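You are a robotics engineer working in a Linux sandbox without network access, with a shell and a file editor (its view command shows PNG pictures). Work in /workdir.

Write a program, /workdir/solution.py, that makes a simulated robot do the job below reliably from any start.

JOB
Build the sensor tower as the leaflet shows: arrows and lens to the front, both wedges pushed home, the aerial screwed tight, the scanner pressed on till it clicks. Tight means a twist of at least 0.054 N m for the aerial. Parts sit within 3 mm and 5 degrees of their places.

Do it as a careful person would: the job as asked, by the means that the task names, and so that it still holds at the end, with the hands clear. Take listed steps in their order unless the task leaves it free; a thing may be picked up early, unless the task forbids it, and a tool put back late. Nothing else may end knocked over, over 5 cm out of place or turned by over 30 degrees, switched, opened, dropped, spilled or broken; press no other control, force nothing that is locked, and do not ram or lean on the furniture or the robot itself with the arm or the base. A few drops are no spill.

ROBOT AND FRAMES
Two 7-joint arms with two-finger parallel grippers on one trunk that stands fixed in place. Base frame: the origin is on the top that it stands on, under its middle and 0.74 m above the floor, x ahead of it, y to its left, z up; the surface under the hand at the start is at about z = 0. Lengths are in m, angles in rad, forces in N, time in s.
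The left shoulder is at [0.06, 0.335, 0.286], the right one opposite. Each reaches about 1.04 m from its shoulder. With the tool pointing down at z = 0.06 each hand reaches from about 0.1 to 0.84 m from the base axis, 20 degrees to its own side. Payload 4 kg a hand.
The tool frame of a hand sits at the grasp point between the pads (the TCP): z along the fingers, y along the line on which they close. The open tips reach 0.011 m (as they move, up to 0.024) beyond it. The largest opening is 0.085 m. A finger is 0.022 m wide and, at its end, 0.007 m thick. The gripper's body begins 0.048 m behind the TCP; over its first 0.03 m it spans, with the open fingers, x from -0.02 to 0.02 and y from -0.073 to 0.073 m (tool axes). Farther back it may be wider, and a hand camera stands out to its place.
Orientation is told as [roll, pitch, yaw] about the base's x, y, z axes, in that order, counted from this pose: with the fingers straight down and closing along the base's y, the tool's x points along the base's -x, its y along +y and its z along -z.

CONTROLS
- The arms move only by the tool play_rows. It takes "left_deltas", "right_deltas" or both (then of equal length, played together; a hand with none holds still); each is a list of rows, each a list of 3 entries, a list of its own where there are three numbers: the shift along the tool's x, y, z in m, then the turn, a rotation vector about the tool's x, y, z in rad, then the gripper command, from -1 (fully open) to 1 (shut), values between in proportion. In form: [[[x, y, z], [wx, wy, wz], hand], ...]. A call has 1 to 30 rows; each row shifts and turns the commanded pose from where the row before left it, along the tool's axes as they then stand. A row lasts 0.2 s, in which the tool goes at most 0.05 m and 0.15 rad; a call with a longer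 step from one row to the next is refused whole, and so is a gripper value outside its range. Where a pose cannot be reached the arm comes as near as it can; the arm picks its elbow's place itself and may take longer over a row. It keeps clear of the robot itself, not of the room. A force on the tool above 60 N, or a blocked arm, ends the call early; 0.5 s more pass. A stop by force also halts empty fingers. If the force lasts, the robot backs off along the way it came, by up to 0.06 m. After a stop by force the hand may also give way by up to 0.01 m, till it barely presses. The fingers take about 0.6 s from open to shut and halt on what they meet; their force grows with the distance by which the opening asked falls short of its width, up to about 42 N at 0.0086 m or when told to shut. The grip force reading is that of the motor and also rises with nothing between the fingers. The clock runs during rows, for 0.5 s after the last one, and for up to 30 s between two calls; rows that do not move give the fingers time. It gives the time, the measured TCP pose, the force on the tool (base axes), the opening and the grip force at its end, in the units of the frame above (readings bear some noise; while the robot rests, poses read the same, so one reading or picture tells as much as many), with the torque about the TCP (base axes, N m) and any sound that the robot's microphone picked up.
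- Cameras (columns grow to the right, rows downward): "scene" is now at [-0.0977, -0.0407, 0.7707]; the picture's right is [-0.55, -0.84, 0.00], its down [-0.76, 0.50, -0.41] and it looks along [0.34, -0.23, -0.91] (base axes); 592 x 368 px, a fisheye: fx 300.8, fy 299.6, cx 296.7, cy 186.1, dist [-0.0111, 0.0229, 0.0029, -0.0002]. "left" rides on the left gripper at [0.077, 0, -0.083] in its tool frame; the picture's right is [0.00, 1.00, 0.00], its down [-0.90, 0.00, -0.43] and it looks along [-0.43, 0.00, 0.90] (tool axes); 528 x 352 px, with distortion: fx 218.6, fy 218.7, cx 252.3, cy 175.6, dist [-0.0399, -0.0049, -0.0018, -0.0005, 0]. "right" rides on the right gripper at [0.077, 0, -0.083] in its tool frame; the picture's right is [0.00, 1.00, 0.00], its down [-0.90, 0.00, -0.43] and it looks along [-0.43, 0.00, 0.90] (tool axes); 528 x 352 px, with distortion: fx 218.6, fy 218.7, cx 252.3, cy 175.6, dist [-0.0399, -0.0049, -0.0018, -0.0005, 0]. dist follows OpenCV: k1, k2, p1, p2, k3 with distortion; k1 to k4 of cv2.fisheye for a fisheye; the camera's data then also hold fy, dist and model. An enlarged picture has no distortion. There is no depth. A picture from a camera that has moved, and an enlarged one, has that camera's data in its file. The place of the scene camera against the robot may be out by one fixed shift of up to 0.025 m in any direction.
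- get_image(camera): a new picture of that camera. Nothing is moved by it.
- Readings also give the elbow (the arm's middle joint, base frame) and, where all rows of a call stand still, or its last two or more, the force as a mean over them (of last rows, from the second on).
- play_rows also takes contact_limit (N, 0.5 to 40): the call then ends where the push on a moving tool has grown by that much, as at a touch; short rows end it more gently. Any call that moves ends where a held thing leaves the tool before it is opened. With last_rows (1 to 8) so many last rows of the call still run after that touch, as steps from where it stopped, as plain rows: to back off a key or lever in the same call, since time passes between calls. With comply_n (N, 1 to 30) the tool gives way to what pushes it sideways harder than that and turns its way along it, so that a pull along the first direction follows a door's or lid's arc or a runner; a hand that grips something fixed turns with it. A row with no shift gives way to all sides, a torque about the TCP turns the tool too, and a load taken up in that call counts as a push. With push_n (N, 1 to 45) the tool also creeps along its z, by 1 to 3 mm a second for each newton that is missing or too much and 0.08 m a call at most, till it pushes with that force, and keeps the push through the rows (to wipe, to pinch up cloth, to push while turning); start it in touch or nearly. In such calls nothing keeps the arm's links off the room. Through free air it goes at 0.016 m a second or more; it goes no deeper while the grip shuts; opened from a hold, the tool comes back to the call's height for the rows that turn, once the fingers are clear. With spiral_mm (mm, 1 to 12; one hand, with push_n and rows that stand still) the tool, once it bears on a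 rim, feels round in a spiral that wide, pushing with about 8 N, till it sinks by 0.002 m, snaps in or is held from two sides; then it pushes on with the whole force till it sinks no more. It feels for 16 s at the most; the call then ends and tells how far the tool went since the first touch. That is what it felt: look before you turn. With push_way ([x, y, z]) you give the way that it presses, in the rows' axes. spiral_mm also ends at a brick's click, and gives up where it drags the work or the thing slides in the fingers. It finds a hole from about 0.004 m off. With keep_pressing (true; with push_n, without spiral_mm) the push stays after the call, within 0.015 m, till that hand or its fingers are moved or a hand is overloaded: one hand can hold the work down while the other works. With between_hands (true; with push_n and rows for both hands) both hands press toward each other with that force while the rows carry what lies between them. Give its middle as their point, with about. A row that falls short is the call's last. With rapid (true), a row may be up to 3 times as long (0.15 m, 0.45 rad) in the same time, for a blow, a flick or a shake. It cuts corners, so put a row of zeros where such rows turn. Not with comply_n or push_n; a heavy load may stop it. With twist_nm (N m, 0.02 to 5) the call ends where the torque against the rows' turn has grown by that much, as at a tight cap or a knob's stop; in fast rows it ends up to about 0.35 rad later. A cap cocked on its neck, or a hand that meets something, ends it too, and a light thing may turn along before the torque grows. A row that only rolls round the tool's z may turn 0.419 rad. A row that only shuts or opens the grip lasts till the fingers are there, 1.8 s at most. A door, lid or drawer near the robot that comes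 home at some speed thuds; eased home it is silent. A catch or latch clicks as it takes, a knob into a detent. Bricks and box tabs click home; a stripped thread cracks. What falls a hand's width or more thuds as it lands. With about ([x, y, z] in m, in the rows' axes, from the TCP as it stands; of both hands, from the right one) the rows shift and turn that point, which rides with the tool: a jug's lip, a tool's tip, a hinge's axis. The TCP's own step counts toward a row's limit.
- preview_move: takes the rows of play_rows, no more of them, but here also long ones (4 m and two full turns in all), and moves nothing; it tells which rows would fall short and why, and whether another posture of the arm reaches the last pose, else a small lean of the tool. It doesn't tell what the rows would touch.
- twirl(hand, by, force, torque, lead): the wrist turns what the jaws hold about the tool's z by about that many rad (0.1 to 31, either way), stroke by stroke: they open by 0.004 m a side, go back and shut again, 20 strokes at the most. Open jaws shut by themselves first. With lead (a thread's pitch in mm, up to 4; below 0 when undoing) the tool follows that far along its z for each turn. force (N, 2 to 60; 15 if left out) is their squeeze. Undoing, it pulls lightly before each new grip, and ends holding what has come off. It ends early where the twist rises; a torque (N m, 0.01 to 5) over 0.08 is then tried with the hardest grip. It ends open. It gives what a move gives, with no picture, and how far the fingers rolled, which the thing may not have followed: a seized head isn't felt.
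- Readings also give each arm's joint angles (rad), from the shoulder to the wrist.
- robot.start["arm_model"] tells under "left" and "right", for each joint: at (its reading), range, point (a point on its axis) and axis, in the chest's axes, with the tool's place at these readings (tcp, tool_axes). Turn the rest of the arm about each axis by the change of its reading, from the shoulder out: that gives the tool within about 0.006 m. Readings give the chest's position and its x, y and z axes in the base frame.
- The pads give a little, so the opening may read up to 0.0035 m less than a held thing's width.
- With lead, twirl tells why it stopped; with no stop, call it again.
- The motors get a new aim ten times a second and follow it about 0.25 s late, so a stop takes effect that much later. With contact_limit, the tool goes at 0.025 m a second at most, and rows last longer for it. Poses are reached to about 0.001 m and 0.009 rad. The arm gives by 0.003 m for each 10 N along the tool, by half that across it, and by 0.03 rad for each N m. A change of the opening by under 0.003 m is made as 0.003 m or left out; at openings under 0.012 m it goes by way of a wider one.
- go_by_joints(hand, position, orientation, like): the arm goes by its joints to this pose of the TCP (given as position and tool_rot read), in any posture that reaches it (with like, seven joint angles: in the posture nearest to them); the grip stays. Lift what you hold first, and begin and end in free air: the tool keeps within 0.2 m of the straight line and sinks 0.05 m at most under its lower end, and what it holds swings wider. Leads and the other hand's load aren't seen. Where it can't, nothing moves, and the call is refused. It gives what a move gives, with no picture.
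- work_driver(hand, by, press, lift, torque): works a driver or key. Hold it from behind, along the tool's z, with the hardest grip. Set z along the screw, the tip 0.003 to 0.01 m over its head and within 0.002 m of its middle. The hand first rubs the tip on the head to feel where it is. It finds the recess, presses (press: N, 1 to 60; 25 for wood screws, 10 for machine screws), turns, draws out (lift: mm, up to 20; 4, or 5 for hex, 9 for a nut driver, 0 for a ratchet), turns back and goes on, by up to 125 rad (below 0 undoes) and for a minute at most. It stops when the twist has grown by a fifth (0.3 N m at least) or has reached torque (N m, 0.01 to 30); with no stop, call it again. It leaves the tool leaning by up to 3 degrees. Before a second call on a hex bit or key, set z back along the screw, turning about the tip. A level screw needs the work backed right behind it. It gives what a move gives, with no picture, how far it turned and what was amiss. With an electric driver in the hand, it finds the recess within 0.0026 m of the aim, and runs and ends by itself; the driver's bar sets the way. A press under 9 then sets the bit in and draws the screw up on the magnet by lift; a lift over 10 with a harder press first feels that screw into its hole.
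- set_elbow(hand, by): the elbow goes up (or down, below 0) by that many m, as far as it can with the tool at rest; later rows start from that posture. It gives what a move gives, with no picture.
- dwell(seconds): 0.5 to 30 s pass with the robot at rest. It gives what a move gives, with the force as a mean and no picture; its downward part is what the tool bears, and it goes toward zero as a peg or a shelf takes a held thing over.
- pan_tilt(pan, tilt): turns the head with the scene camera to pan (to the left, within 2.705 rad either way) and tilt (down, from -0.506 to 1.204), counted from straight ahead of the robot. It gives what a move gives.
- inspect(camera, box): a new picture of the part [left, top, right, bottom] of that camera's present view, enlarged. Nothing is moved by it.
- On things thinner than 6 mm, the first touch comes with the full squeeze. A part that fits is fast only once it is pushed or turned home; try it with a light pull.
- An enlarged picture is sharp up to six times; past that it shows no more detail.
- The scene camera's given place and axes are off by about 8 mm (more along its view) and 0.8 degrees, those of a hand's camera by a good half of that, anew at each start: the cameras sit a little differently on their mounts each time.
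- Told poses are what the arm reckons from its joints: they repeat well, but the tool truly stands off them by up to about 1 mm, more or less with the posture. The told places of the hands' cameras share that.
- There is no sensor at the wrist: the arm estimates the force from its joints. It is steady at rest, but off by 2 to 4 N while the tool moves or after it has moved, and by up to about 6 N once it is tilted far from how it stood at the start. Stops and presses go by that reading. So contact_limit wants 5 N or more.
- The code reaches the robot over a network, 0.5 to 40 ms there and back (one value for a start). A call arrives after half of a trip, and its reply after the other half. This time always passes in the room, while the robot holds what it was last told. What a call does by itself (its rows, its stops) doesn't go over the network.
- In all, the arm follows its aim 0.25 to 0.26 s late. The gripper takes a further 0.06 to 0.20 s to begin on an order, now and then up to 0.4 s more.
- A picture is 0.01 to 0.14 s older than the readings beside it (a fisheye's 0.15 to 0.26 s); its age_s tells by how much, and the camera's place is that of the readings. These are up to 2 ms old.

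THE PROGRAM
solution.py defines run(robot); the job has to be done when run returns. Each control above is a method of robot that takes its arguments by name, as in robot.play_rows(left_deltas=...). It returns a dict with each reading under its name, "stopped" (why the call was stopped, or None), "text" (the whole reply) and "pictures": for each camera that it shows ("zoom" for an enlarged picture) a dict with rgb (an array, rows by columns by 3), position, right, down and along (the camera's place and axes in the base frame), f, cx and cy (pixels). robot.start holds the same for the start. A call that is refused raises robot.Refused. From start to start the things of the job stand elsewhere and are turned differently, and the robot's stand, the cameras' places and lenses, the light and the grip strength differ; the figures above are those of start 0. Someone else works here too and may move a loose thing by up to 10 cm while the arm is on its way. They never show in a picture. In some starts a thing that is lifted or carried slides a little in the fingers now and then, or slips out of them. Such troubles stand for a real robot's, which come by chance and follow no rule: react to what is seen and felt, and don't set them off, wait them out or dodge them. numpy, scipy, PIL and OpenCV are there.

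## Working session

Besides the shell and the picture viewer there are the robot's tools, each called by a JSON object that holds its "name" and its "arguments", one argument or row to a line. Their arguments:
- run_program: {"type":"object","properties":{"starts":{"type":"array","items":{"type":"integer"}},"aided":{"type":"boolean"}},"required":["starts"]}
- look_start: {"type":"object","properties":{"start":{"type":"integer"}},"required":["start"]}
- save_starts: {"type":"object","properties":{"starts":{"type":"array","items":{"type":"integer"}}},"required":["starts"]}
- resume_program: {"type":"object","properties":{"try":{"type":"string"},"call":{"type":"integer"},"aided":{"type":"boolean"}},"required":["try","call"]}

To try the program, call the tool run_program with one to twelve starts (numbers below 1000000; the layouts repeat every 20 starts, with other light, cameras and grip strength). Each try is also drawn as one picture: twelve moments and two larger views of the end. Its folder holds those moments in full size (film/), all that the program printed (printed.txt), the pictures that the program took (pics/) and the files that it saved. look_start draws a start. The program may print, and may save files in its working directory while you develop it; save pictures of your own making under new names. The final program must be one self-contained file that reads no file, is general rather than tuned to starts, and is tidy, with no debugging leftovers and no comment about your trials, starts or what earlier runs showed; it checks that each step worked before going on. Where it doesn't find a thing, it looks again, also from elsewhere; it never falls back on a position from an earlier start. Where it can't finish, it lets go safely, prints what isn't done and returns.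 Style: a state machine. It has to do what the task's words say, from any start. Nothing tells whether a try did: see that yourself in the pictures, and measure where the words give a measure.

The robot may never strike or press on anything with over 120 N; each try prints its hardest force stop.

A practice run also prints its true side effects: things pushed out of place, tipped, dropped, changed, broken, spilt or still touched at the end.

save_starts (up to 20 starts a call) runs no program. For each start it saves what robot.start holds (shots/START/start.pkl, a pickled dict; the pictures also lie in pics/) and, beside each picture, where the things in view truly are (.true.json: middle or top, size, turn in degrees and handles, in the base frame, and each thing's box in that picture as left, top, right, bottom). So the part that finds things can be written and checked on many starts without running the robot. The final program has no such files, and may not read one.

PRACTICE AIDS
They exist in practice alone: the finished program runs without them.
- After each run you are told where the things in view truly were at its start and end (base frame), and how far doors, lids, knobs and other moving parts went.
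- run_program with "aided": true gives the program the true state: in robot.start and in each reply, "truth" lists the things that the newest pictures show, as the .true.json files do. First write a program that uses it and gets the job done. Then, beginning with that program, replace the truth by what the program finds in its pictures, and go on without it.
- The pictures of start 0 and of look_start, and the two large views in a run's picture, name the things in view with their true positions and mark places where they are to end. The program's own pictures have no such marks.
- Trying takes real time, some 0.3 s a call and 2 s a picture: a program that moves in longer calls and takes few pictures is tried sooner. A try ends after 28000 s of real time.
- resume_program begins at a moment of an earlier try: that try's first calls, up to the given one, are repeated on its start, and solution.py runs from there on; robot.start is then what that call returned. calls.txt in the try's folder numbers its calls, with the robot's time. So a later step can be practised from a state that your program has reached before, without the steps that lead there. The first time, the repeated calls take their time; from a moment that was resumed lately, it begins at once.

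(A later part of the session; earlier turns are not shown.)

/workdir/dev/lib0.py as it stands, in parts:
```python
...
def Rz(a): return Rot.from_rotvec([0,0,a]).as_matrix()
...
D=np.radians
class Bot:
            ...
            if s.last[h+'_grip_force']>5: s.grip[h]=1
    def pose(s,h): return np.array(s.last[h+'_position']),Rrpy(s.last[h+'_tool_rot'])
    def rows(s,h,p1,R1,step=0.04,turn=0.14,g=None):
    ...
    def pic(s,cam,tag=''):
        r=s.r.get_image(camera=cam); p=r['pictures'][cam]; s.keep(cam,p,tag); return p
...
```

View /workdir/m.png

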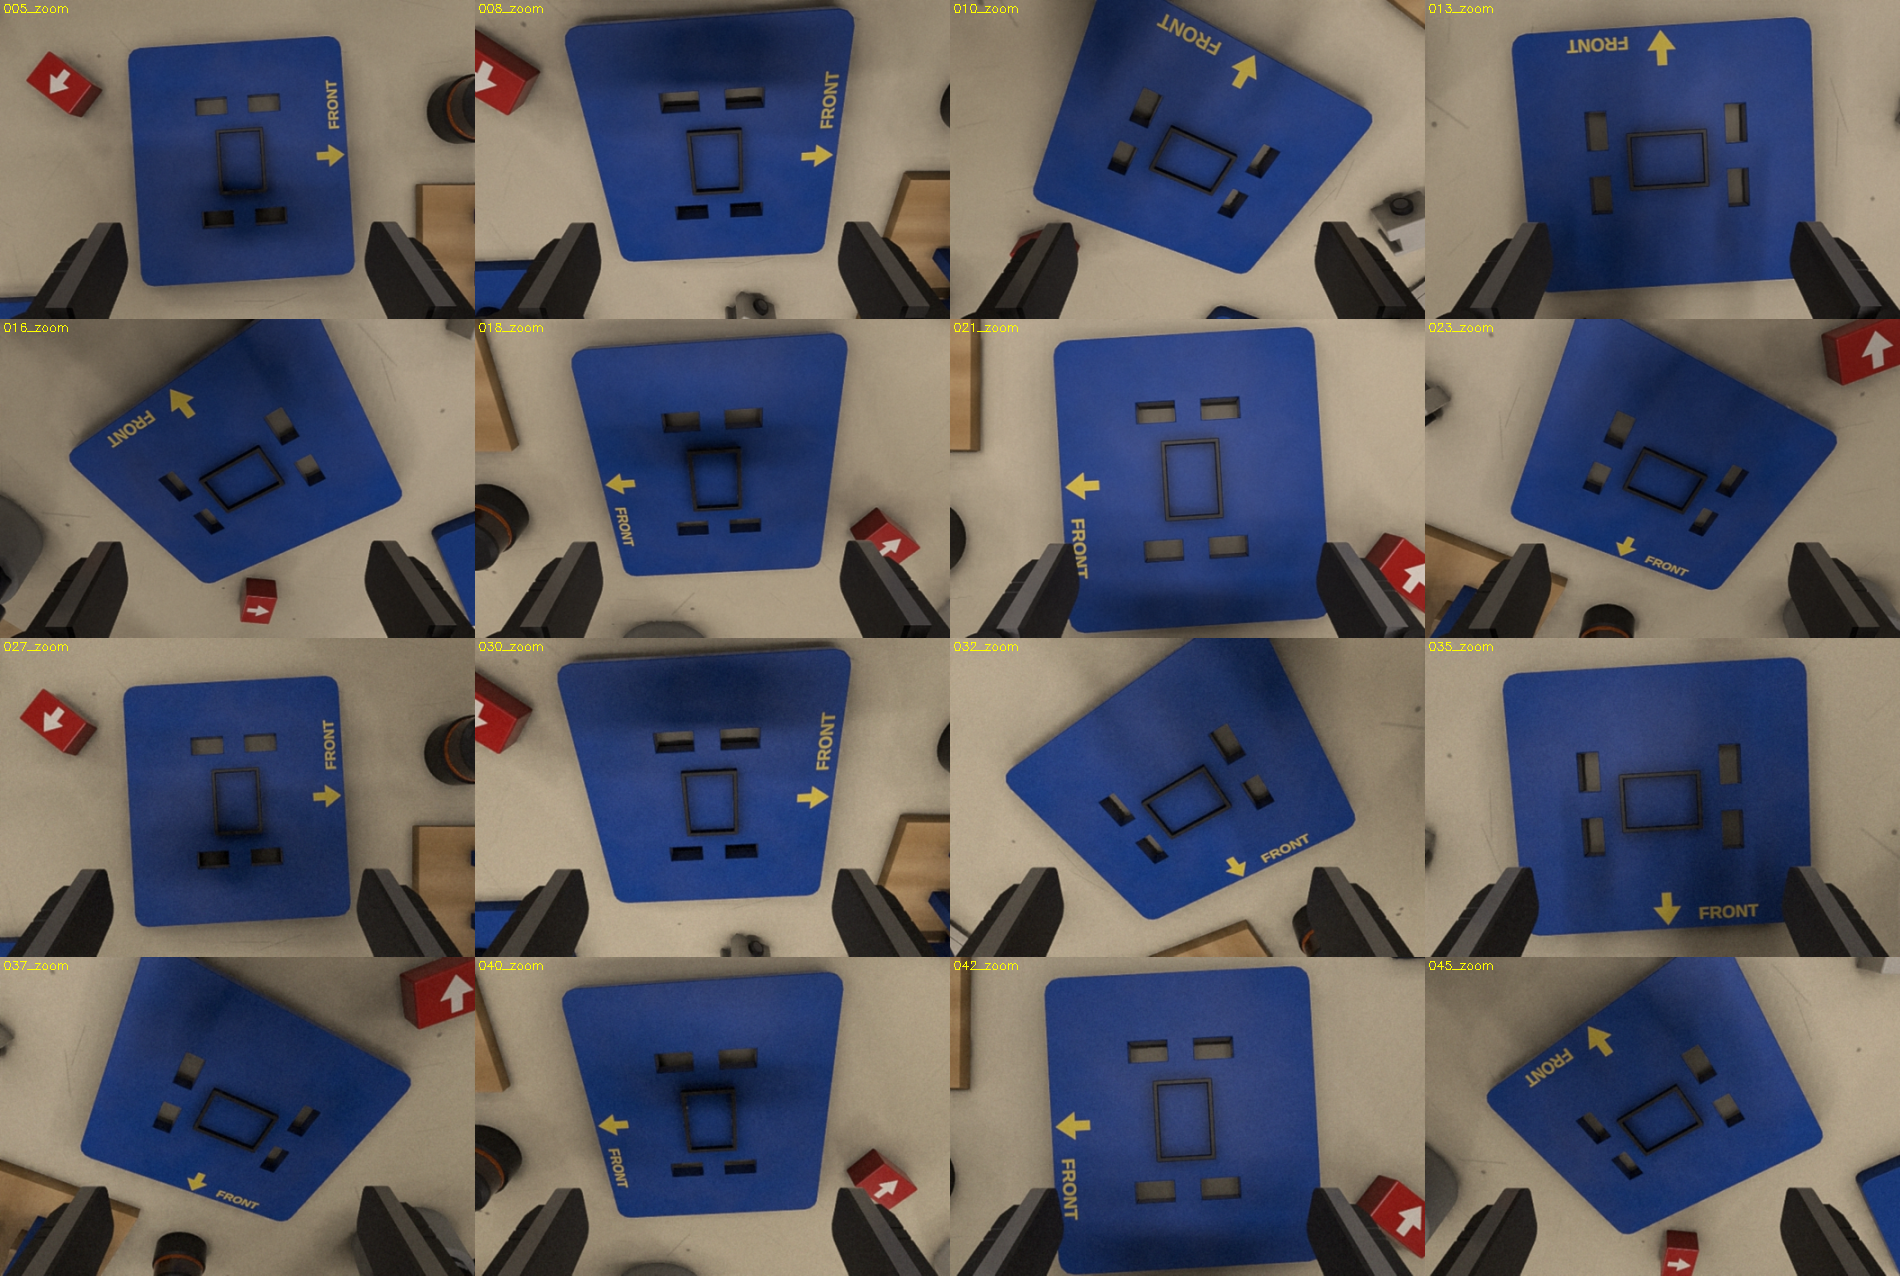

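View /workdir/m2.png

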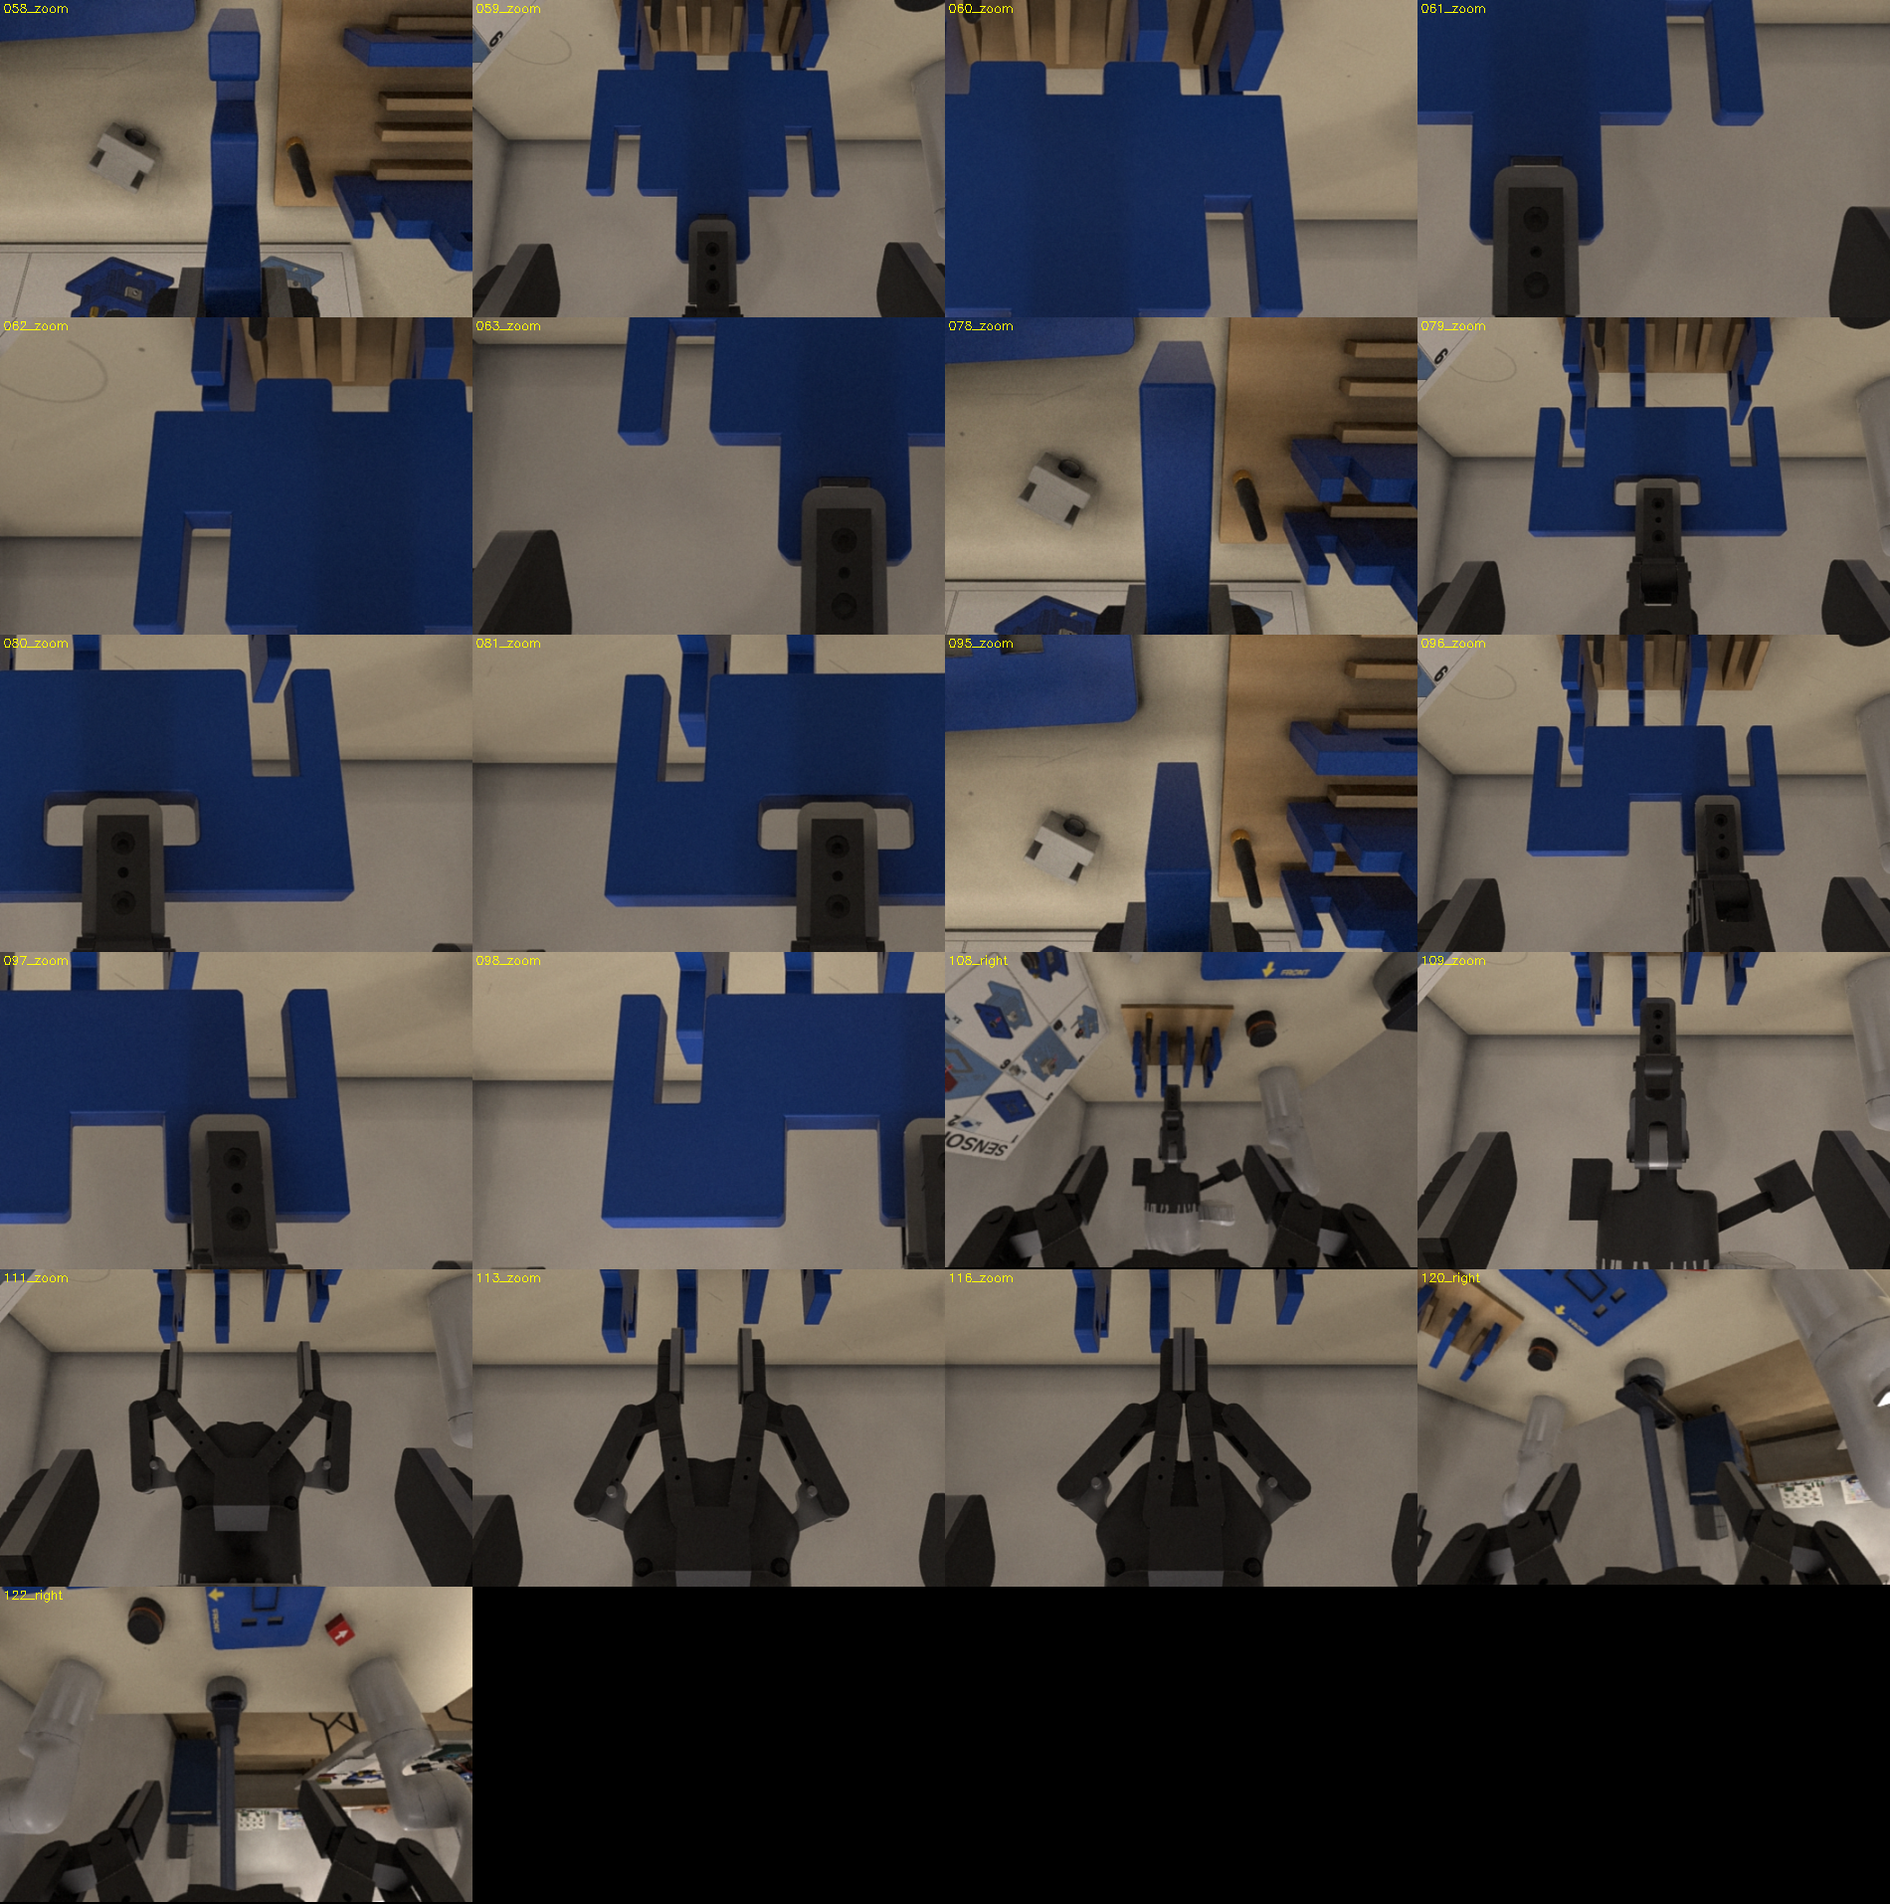

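```bash
cd /workdir; cat > dev/meas.py <<'E'
exec(open('/workdir/dev/lib0.py').read())
def camof(p):
    return np.array(p['position']),np.array([p['right'],p['down'],p['along']]).T
def proj(p,X,fix=None):
    c,C=camof(p)
    if fix is not None: c=c+C@fix[:3]; C=C@Rot.from_rotvec(fix[3:6]).as_matrix()
    Y=(X-c)@C; x=Y[...,0]/Y[...,2]; y=Y[...,1]/Y[...,2]
    if 'dist' in p and p.get('model')=='radial':
        k1,k2,p1,p2,k3=p['dist']; r2=x*x+y*y; s=1+k1*r2+k2*r2*r2
        x,y=x*s+2*p1*x*y+p2*(r2+2*x*x),y*s+p1*(r2+2*y*y)+2*p2*x*y
    elif p.get('model')=='fisheye':
        r=np.hypot(x,y); th=np.arctan(r); k=p['dist']; t=th*(1+k[0]*th**2+k[1]*th**4+k[2]*th**6+k[3]*th**8); x,y=x*t/r,y*t/r
    return np.stack([p['cx']+p['f']*x,p['cy']+p.get('fy',p['f'])*y],-1)
def rect(p,o,ex,ey,xr,yr,s=6,fix=None,grid=10,gain=1.0):
    xs=np.arange(xr[0],xr[1],1/s); ys=np.arange(yr[1],yr[0],-1/s)
    X=np.array(o)+xs[None,:,None]*1e-3*np.array(ex)+ys[:,None,None]*1e-3*np.array(ey)
    uv=proj(p,X,fix).astype(np.float32)
    im=cv2.remap(p['rgb'][...,::-1].copy(),uv[...,0],uv[...,1],cv2.INTER_CUBIC)
    im=np.clip(255*(im/255.)**(1/gain),0,255).astype(np.uint8)
    if grid:
        ov=im.copy()
        for x in range(int(np.ceil(xr[0]/grid))*grid,int(xr[1]),grid):
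            u=int(round((x-xr[0])*s)); cv2.line(ov,(u,0),(u,im.shape[0]),(0,255,0) if x else (0,0,255),1)
        for y in range(int(np.ceil(yr[0]/grid))*grid,int(yr[1]),grid):
            v=int(round((yr[1]-y)*s)); cv2.line(ov,(0,v),(im.shape[1],v),(0,255,0) if y else (0,0,255),1)
        im=cv2.addWeighted(im,0.7,ov,0.3,0)
        for x in range(int(np.ceil(xr[0]/grid))*grid,int(xr[1]),grid): cv2.putText(im,str(x),(int((x-xr[0])*s)+2,12),0,0.4,(0,255,255),1)
        for y in range(int(np.ceil(yr[0]/grid))*grid,int(yr[1]),grid): cv2.putText(im,str(y),(2,int((yr[1]-y)*s)-2),0,0.4,(0,255,255),1)
    return im
E
cat > t2.py <<'E'
exec(open('dev/meas.py').read())
log=pickle.load(open('runs/006_start0/log.pkl','rb'))
cal=[e for e in log if e['tag']=='cal']
R=Rz(D(-177))
ims=[rect(cal[i]['pic'],[0.229,-0.056,0.013],R[:,0],R[:,1],(-105,105),(-95,95),s=4.5,gain=1.4) for i in (3,6)]
cv2.imwrite('m.png',np.hstack(ims))
E
python3 t2.py
```

```text
(no output)
```

View /workdir/m.png

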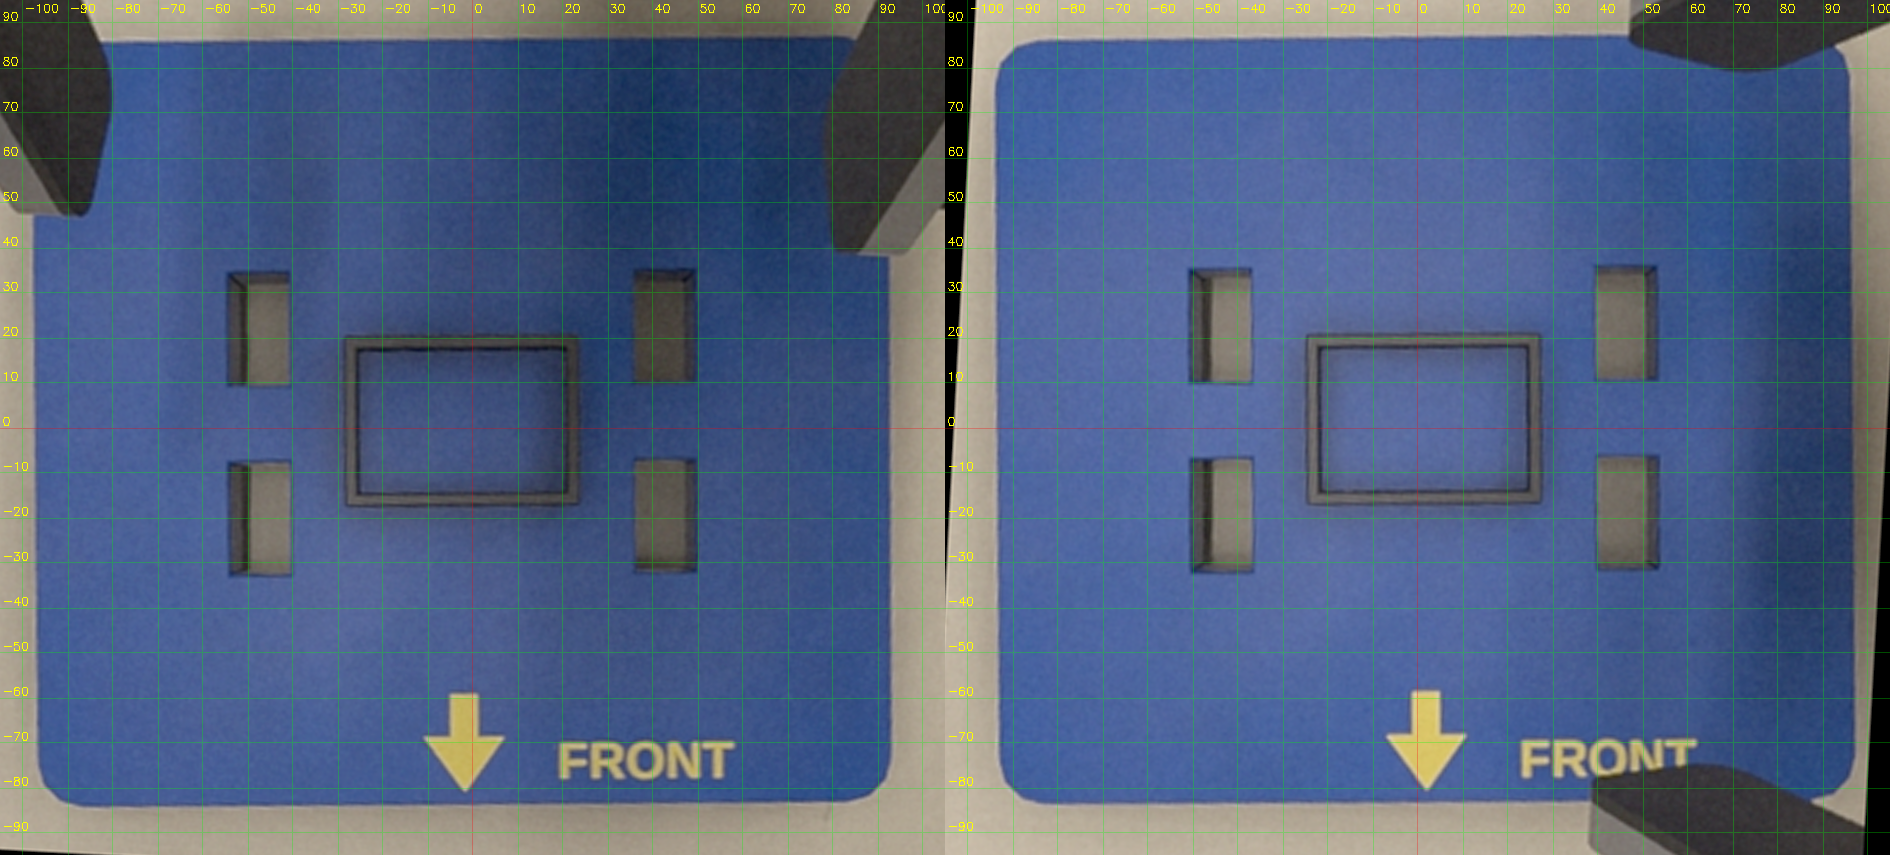

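```bash
cd /workdir; cat > dev/a_geom.py <<'E'
# ---------------------------------------------------------------- geometry
# A pose is a 4x4 matrix. Parts are drawn in mm; everything else is in m.

MM = 0.001
DEG = math.pi / 180


def pose(at=(0, 0, 0), turn=(0, 0, 0)):
    """A pose from a place and a rotation vector."""
    T = np.eye(4)
    T[:3, :3] = cv2.Rodrigues(np.array(turn, float))[0]
    T[:3, 3] = at
    return T


def shift(x=0.0, y=0.0, z=0.0):
    return pose((x, y, z))


def flat(x, y, z, yaw):
    return pose((x, y, z), (0, 0, yaw))


def frame(at, axes):
    T = np.eye(4)
    T[:3, :3], T[:3, 3] = axes, at
    return T


def inv(T):
    return frame(-T[:3, :3].T @ T[:3, 3], T[:3, :3].T)


def apply(T, points):
    return np.asarray(points) @ T[:3, :3].T + T[:3, 3]


def rotvec(T):
    return Rotation.from_matrix(T[:3, :3]).as_rotvec()


def yaw_of(T):
    return math.atan2(T[1, 0], T[0, 0])


def lean_of(T):
    return math.acos(np.clip(T[2, 2], -1, 1))


def wrap(angle):
    return (angle + math.pi) % (2 * math.pi) - math.pi


def unit(v):
    return v / (np.linalg.norm(v, axis=-1, keepdims=True) + 1e-12)


def apart(A, B):
    """The distance and the angle between two poses."""
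    return np.linalg.norm(A[:3, 3] - B[:3, 3]), np.linalg.norm(rotvec(inv(A) @ B))


def rect(x0, x1, y0, y1, radius=0.0):
    if not radius:
        return [(x0, y0), (x1, y0), (x1, y1), (x0, y1)]
    r = radius
    centres = [(x1 - r, y0 + r), (x1 - r, y1 - r), (x0 + r, y1 - r), (x0 + r, y0 + r)]
    return [(x + r * math.cos(a), y + r * math.sin(a)) for k, (x, y) in enumerate(centres)
            for a in np.linspace(k - 1, k, 5) * math.pi / 2]


def disc(radius, x=0.0, y=0.0, sides=32):
    return [(x + radius * math.cos(a), y + radius * math.sin(a))
            for a in np.arange(sides) * 2 * math.pi / sides]


def mirrored(half):
    """A whole outline from its half at x > 0."""
    return list(half) + [(-x, y) for x, y in reversed(half)]


class Prism:
    """An outline with holes (mm), drawn out along the x, y or z axis; with no depth it is a print."""

    AXES = {"z": np.eye(3), "y": np.eye(3)[:, [0, 2, 1]], "x": np.eye(3)[:, [1, 2, 0]]}

    def __init__(self, colour, outline, low, high, axis="z", holes=(), bevel=0.0):
        self.colour, self.axes, self.bevel = colour, self.AXES[axis], bevel * MM
        self.low, self.high = low * MM, high * MM
        self.rings = []
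        for k, ring in enumerate([outline, *holes]):
            ring = np.array(ring, float) * MM
            anticlockwise = cv2.contourArea(np.float32(ring / MM), True) > 0
            self.rings.append(ring if anticlockwise == (k == 0) else ring[::-1])
        self.starts = np.vstack(self.rings)
        self.ends = np.vstack([np.roll(ring, -1, 0) for ring in self.rings])
        (x0, y0), (x1, y1) = self.rings[0].min(0), self.rings[0].max(0)
        self.box = np.array([[x0, y0, self.low], [x1, y1, self.high]])

    def edges(self):
        """Rows of: start, end, the normals of the two faces, bevel, whether it lies in a smooth face."""
        rows, up = [], np.array([0, 0, 1.0])
        for ring in self.rings:
            run = unit(np.roll(ring, -1, 0) - ring)
            out = np.c_[run[:, 1], -run[:, 0], np.zeros(len(ring))]
            for i, (a, b) in enumerate(zip(ring, np.roll(ring, -1, 0))):
                if self.low == self.high:
                    rows.append([*a, self.high, *b, self.high, *up, *up, 0, 0])
                    continue
                rows.append([*a, self.high, *b, self.high, *up, *out[i], self.bevel, 0])
                rows.append([*a, self.low, *b, self.low, *-up, *out[i], self.bevel, 0])
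                convex = run[i - 1, 0] * run[i, 1] > run[i - 1, 1] * run[i, 0]
                smooth = run[i - 1] @ run[i] > 0.85
                rows.append([*a, self.low, *a, self.high, *out[i - 1], *out[i],
                             self.bevel * (convex and not smooth), smooth])
        rows = np.array(rows, float)
        rows[:, :12] = (rows[:, :12].reshape(-1, 3) @ self.axes.T).reshape(-1, 12)
        return rows

    def covers(self, flat_points):
        """Which points of the outline's plane lie in the outline."""
        p, a, b = flat_points[:, None], self.starts, self.ends
        spans = (a[:, 1] > p[..., 1]) != (b[:, 1] > p[..., 1])
        x = a[:, 0] + (p[..., 1] - a[:, 1]) * (b[:, 0] - a[:, 0]) / (b[:, 1] - a[:, 1] + 1e-15)
        return (spans & (p[..., 0] < x)).sum(1) % 2 == 1

    def blocks(self, points, eye):
        """Which lines of sight from the points to the eye pass through this prism."""
        hit = np.zeros(len(points), bool)
        if self.low == self.high:
            return hit
        p = points @ self.axes
        way = eye @ self.axes - p
        t = (self.box[:, None] - p) / np.where(np.abs(way) < 1e-9, 1e-9, way)
        enter, leave = np.maximum(t.min(0).max(1), 0), np.minimum(t.max(0).min(1), 1)
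        near = np.flatnonzero(enter < leave)
        if len(near):
            u = p[near, :2] + way[near, :2] * enter[near, None]
            v = p[near, :2] + way[near, :2] * leave[near, None]

            def side(o, d, q):
                return d[..., 0] * (q[..., 1] - o[..., 1]) - d[..., 1] * (q[..., 0] - o[..., 0])

            a, b, u1, v1 = self.starts, self.ends, u[:, None], v[:, None]
            crosses = ((side(a, b - a, u1) * side(a, b - a, v1) < 0)
                       & (side(u1, v1 - u1, a) * side(u1, v1 - u1, b) < 0))
            hit[near] = crosses.any(1) | self.covers((u + v) / 2)
        return hit


class Shape:
    """A part made of prisms."""

    def __init__(self, *prisms):
        self.prisms = prisms
        rows = [prism.edges() for prism in prisms]
        self.colour = np.concatenate([[prism.colour] * len(r) for prism, r in zip(prisms, rows)])
        rows = np.vstack(rows)
        self.a, self.b, self.n1, self.n2 = (rows[:, k:k + 3] for k in (0, 3, 6, 9))
        self.bevel, self.smooth = rows[:, 12], rows[:, 13] > 0
        self.box = np.array([self.a.min(0), self.a.max(0)])
        self.middle = self.box.mean(0)
        self.corners = np.array(list(itertools.product(*self.box.T)))

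    def blocks(self, points, eye):
        return np.any([prism.blocks(points, eye) for prism in self.prisms], axis=0)

    def along_edges(self, spacing):
        """Evenly spread places on the edges, as edge numbers and fractions."""
        counts = np.maximum(1, np.round(np.linalg.norm(self.b - self.a, axis=1) / spacing)).astype(int)
        return (np.repeat(np.arange(len(counts)), counts),
                np.concatenate([(np.arange(n) + 0.5) / n for n in counts]))

    def outline(self, edge, part, eye):
        """Where these places show from the eye: the point, the edge's direction, the way out of the
        part, whether it is on the silhouette, and whether it can show at all."""
        run = self.b[edge] - self.a[edge]
        point, run = self.a[edge] + run * part[:, None], unit(run)
        n1, n2, sight = self.n1[edge], self.n2[edge], unit(eye - point)
        face1, face2 = (n1 * sight).sum(1) > 0, (n2 * sight).sum(1) > 0
        rim = face1 != face2
        mid, across = unit(n1 + n2), unit(np.cross(run, sight))
        across *= np.where((across * mid).sum(1) < 0, -1, 1)[:, None]
        inset = mid / (mid * n1).sum(1, keepdims=True)
        rounded = point + self.bevel[edge, None] * (np.where(rim[:, None], across, mid) - inset)
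        shows = np.where(self.smooth[edge], rim, face1 | face2)
        shows[shows] = ~self.blocks((point + 0.25 * MM * (mid + sight))[shows], eye)
        return rounded, run, across, rim, shows
E
cat > dev/hdr.py <<'E'
import itertools
import math

import cv2
import numpy as np
from scipy import ndimage
from scipy.spatial.transform import Rotation

E
cat > dev/vis1.py <<'E'
class View:
    def __init__(self, pic, fix=np.eye(4)):
        self.rgb = np.float32(pic["rgb"])
        axes = np.array([pic["right"], pic["down"], pic["along"]], float).T
        self.told = frame(pic["position"], Rotation.from_matrix(axes).as_matrix())
        self.T = self.told @ fix
        self.f, self.centre = pic["f"], np.array([pic["cx"], pic["cy"]])
        self.size = np.array(self.rgb.shape[1::-1])

    def pixels(self, local):
        return self.centre + self.f * local[..., :2] / np.maximum(local[..., 2:], 1e-3)

    def project(self, points):
        return self.pixels(apply(inv(self.T), points))


def sample(view, shape, T, others=(), spacing=7.0):
    """T: shape in camera frame."""
    eye = inv(T)[:3, 3]
    edge, part = shape.along_edges(spacing * np.linalg.norm(eye - shape.middle) / view.f)
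    point, run, out, rim, shows = shape.outline(edge, part, eye)
    local = apply(T, point)
    uv = view.pixels(local)
    shows &= (local[:, 2] > 0.02) & np.all((uv > 4) & (uv < view.size - 5), axis=1)
    for other, P in others:
        shows[shows] = ~other.blocks(apply(inv(P), local[shows]), inv(P)[:3, 3])
    tangent = view.pixels(apply(T, point + run * 1e-4)) - uv
    shows &= np.linalg.norm(tangent, axis=1) > 0.3e-4 * view.f / np.maximum(local[:, 2], 1e-3)
    normal = unit(tangent)[:, ::-1] * [1, -1]
    outward = ((view.pixels(apply(T, point + out * 1e-4)) - uv) * normal).sum(1)
    normal *= np.where(outward < 0, -1, 1)[:, None]
    return dict(edge=edge[shows], part=part[shows], point=point[shows], uv=uv[shows], normal=normal[shows], rim=rim[shows])


def steps(view, uv, normal, reach, K=4):
    d = np.arange(-reach - 3, reach + 4, 1.0)
    tangent = normal[:, ::-1] * [1, -1]
    profile = 0
    for s in (-3, -1.5, 0, 1.5, 3):
        at = np.float32(uv[:, None] + d[:, None] * normal[:, None] + s * tangent[:, None])
        profile = profile + cv2.remap(view.rgb, at[..., 0], at[..., 1], cv2.INTER_LINEAR, borderMode=cv2.BORDER_REPLICATE) / 5
    slope = np.linalg.norm(ndimage.gaussian_filter1d(profile, 1.0, axis=1, order=1), axis=2)
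    level = ndimage.gaussian_filter1d(profile.mean(2), 2.0, axis=1)
    a, b, c = slope[:, 2:-4], slope[:, 3:-3], slope[:, 4:-2]
    g = b / (level[:, 3:-3] + 30)
    w = np.where((b > a) & (b >= c), g * g / (g * g + 0.035 ** 2), 0)
    at = d[3:-3] + np.clip(0.5 * (a - c) / (a - 2 * b + c - 1e-9), -0.5, 0.5)
    best = np.argsort(-w, axis=1)[:, :K]
    return np.take_along_axis(at, best, 1), np.take_along_axis(w, best, 1)


def draw(view, items, scale=2, gain=1.4):
    im = np.uint8(np.clip(255 * (view.rgb[..., ::-1] / 255) ** (1 / gain), 0, 255))
    im = cv2.resize(im, None, fx=scale, fy=scale, interpolation=cv2.INTER_CUBIC)
    for shape, T, others in items:
        s = sample(view, shape, T, others, spacing=5)
        for (u, v), r in zip(s["uv"], s["rim"]):
            cv2.circle(im, (int(((u + .5) * scale - .5) * 16), int(((v + .5) * scale - .5) * 16)), 14, (0, 255, 0) if r else (0, 0, 255), -1, cv2.LINE_AA, 4)
    return im


def bundle(obs, x0, sigma, reaches=(16, 8, 4, 3), verbose=True):
    """obs: list of (view, fn(x)->(shape, T in camera), others(x)). Offline tool with shape parameters."""
    x = np.array(x0, float); sigma = np.array(sigma, float)
    for reach in reaches:
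        rows = []
        for view, fn, others in obs:
            shape, T = fn(x)
            s = sample(view, shape, T, others(x) if others else ())
            if len(s['uv']) == 0: continue
            at, w = steps(view, s["uv"], s["normal"], reach)
            J = np.zeros((len(at), len(x)))
            for k in np.flatnonzero(sigma > 0):
                y = x.copy(); y[k] += sigma[k] * 0.01
                sh, Tk = fn(y)
                if sh is shape:
                    if np.array_equal(T, Tk): continue
                    pt = s['point']
                else: pt = sh.outline(s["edge"], s["part"], inv(T)[:3, 3])[0]
                J[:, k] = ((view.pixels(apply(Tk, pt)) - s["uv"]) * s["normal"]).sum(1) / 0.01
            rows.append((at, w, J))
        at, w, J = (np.vstack(r) for r in zip(*rows))
        z0 = np.where(sigma > 0, (x - x0) / np.maximum(sigma, 1e-12), 0); dz = np.zeros(len(x))
        for sc in np.geomspace(reach / 2, max(0.7, reach / 6), 12):
            r = at - (J @ dz)[:, None]
            p = w * np.exp(-0.5 * (r / sc) ** 2); tot = p.sum(1)
            mu = (p * at).sum(1) / (tot + 1e-9); W = tot / (tot + 0.3) * w.max(1) / sc ** 2 * 0.3
            H = J.T @ (J * W[:, None]) + np.eye(len(x))
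            dz = np.linalg.solve(H, J.T @ (W * mu) - z0)
        x = x + dz * sigma
        if verbose: print(reach, len(at), 'inl %.2f' % np.mean(tot > 0.3), 'rms %.2f' % np.sqrt(np.sum(W * (mu - J @ dz) ** 2) / W.sum()))
    return x, np.sqrt(np.diag(np.linalg.inv(H))) * sigma
E
cat > t3.py <<'E'
import pickle,functools
for f in ['hdr','a_geom','vis1']: exec(open(f'dev/{f}.py').read())
np.set_printoptions(suppress=True,precision=2,linewidth=150)
log=pickle.load(open('runs/006_start0/log.pkl','rb'))
cal=[e for e in log if e['tag']=='cal']
@functools.lru_cache(200)
def base(th,sx,sw,y0,y1,px,py,pw,ph,bv,ax):
    holes=[rect(s*sx-sw/2,s*sx+sw/2,*yy) for s in(-1,1) for yy in((y0,y1),(-y1,-y0))]
    return Shape(Prism('blue',rect(-95,95,-85,85,10),0,th,holes=holes,bevel=bv),
      Prism('black',rect(-px-pw,px+pw,-py-pw,py+pw),th,ph,holes=[rect(-px,px,-py,py)],bevel=0.3),
      Prism('yellow',[(0,-82+ax),(9,-70+ax),(3.2,-70+ax),(3.2,-60+ax),(-3.2,-60+ax),(-3.2,-70+ax),(-9,-70+ax)],th+.05,th+.05))
d0=[13,45,14,8.5,33.5,22.5,15.5,3,22,0.6,0]; ds=[2,.5,.5,.5,.5,.5,.5,.5,2,.3,.5]
n=len(cal)
def run(perview):
    x0=np.r_[0.229,-0.056,0,-177*DEG,np.zeros(12),np.zeros(6*n),d0]
    sg=np.r_[[.003,.003,.002,.02],np.tile([.004]*3+[.008]*3,2),np.tile([perview*.0005]*3+[perview*.001]*3,n),ds]
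    obs=[]
    for i,e in enumerate(cal):
        v=View(e['pic']); o=4+6*(e['cam']=='left')
        def fn(x,v=v,o=o,i=i):
            k=16+6*i
            return base(*x[-len(d0):]),inv(v.told@pose(x[o:o+3],x[o+3:o+6])@pose(x[k:k+3],x[k+3:k+6]))@flat(*x[:4])
        obs.append((v,fn,None))
    x,s=bundle(obs,x0,sg,(16,10,6,4,3))
    print('base',x[:3]*1e3,x[3]/DEG,s[:3]*1e3)
    for o in (4,10): print('fix',x[o:o+3]*1e3,x[o+3:o+6]/DEG,s[o:o+3]*1e3,s[o+3:o+6]/DEG)
    print('dims',x[-len(d0):],s[-len(d0):])
    if perview:
      for i in range(n): k=16+6*i; print(i,obs[i][0].told[:3,:3]@x[k:k+3]*1e3,obs[i][0].told[:3,:3]@x[k+3:k+6]/DEG)
    return x,obs
run(0)
x,obs=run(1)
pickle.dump(x,open('cal0.pkl','wb'))
cv2.imwrite('m.png',np.vstack([np.hstack([draw(obs[i][0],[(*obs[i][1](x),())]) for i in r]) for r in ((2,3),(10,13))]))
E
time python3 t3.py
```

```text
16 6543 inl 0.98 rms 0.70
10 6492 inl 0.97 rms 0.57
6 6539 inl 0.95 rms 0.50
4 6559 inl 0.91 rms 0.45
3 6555 inl 0.90 rms 0.45
base [229.28 -55.56   3.85] -177.04255453059457 [0.02 0.02 0.17]
fix [-2.27 -0.69 -2.88] [ 0.12 -0.    0.44] [0.28 0.22 0.12] [0.05 0.06 0.12]
fix [ 1.22 -2.09  0.34] [0.14 0.15 0.27] [0.27 0.22 0.12] [0.05 0.06 0.12]
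dims [12.11 45.13 13.85  8.42 33.88 22.63 15.59  3.08 17.29 -0.09 -0.15] [0.18 0.04 0.09 0.06 0.07 0.05 0.04 0.05 0.19 0.14 0.11]
16 6543 inl 0.98 rms 0.67
10 6493 inl 0.97 rms 0.51
6 6540 inl 0.95 rms 0.40
4 6561 inl 0.92 rms 0.34
3 6558 inl 0.93 rms 0.34
base [229.26 -55.58   3.71] -176.8450868789241 [0.14 0.14 0.55]
fix [-2.53 -0.43 -2.69] [0.19 0.06 0.25] [0.39 0.37 0.53] [0.06 0.08 0.15]
fix [ 1.06 -2.01  0.59] [0.17 0.18 0.08] [0.39 0.36 0.53] [0.06 0.08 0.15]
dims [12.06 45.12 13.83  8.43 33.85 22.66 15.62  3.03 17.3  -0.03 -0.16] [0.18 0.04 0.09 0.06 0.07 0.05 0.04 0.05 0.19 0.14 0.11]
0 [ 0.04 -0.04 -0.08] [-0.01  0.01 -0.01]
1 [ 0.21 -0.15 -0.12] [-0.01 -0.01  0.  ]
2 [-0.    0.1   0.05] [0. 0. 0.]
3 [0.03 0.1  0.09] [ 0.01 -0.   -0.  ]
4 [ 0.15 -0.1   0.  ] [-0.02  0.    0.01]
5 [-0.06 -0.06  0.21] [-0.    0.01 -0.01]
6 [ 0.24  0.07 -0.08] [ 0.   -0.02 -0.01]
7 [0.09 0.04 0.09] [ 0.  0. -0.]
8 [ 0.21 -0.18 -0.06] [-0.02 -0.01  0.01]
9 [-0.35  0.21 -0.24] [0.   0.01 0.02]
10 [-0.28 -0.33 -0.06] [-0.01  0.01 -0.01]
11 [0.15 0.21 0.1 ] [-0.   -0.01  0.  ]
12 [-0.07  0.04 -0.16] [-0.    0.01  0.  ]
13 [-0.12 -0.09 -0.04] [-0.01 -0.    0.  ]
14 [-0.35  0.1  -0.09] [ 0.    0.01 -0.01]
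15 [0.1  0.09 0.16] [-0.01 -0.   -0.  ]
real	0m3.541s
user	0m4.786s
sys	0m0.216s
```

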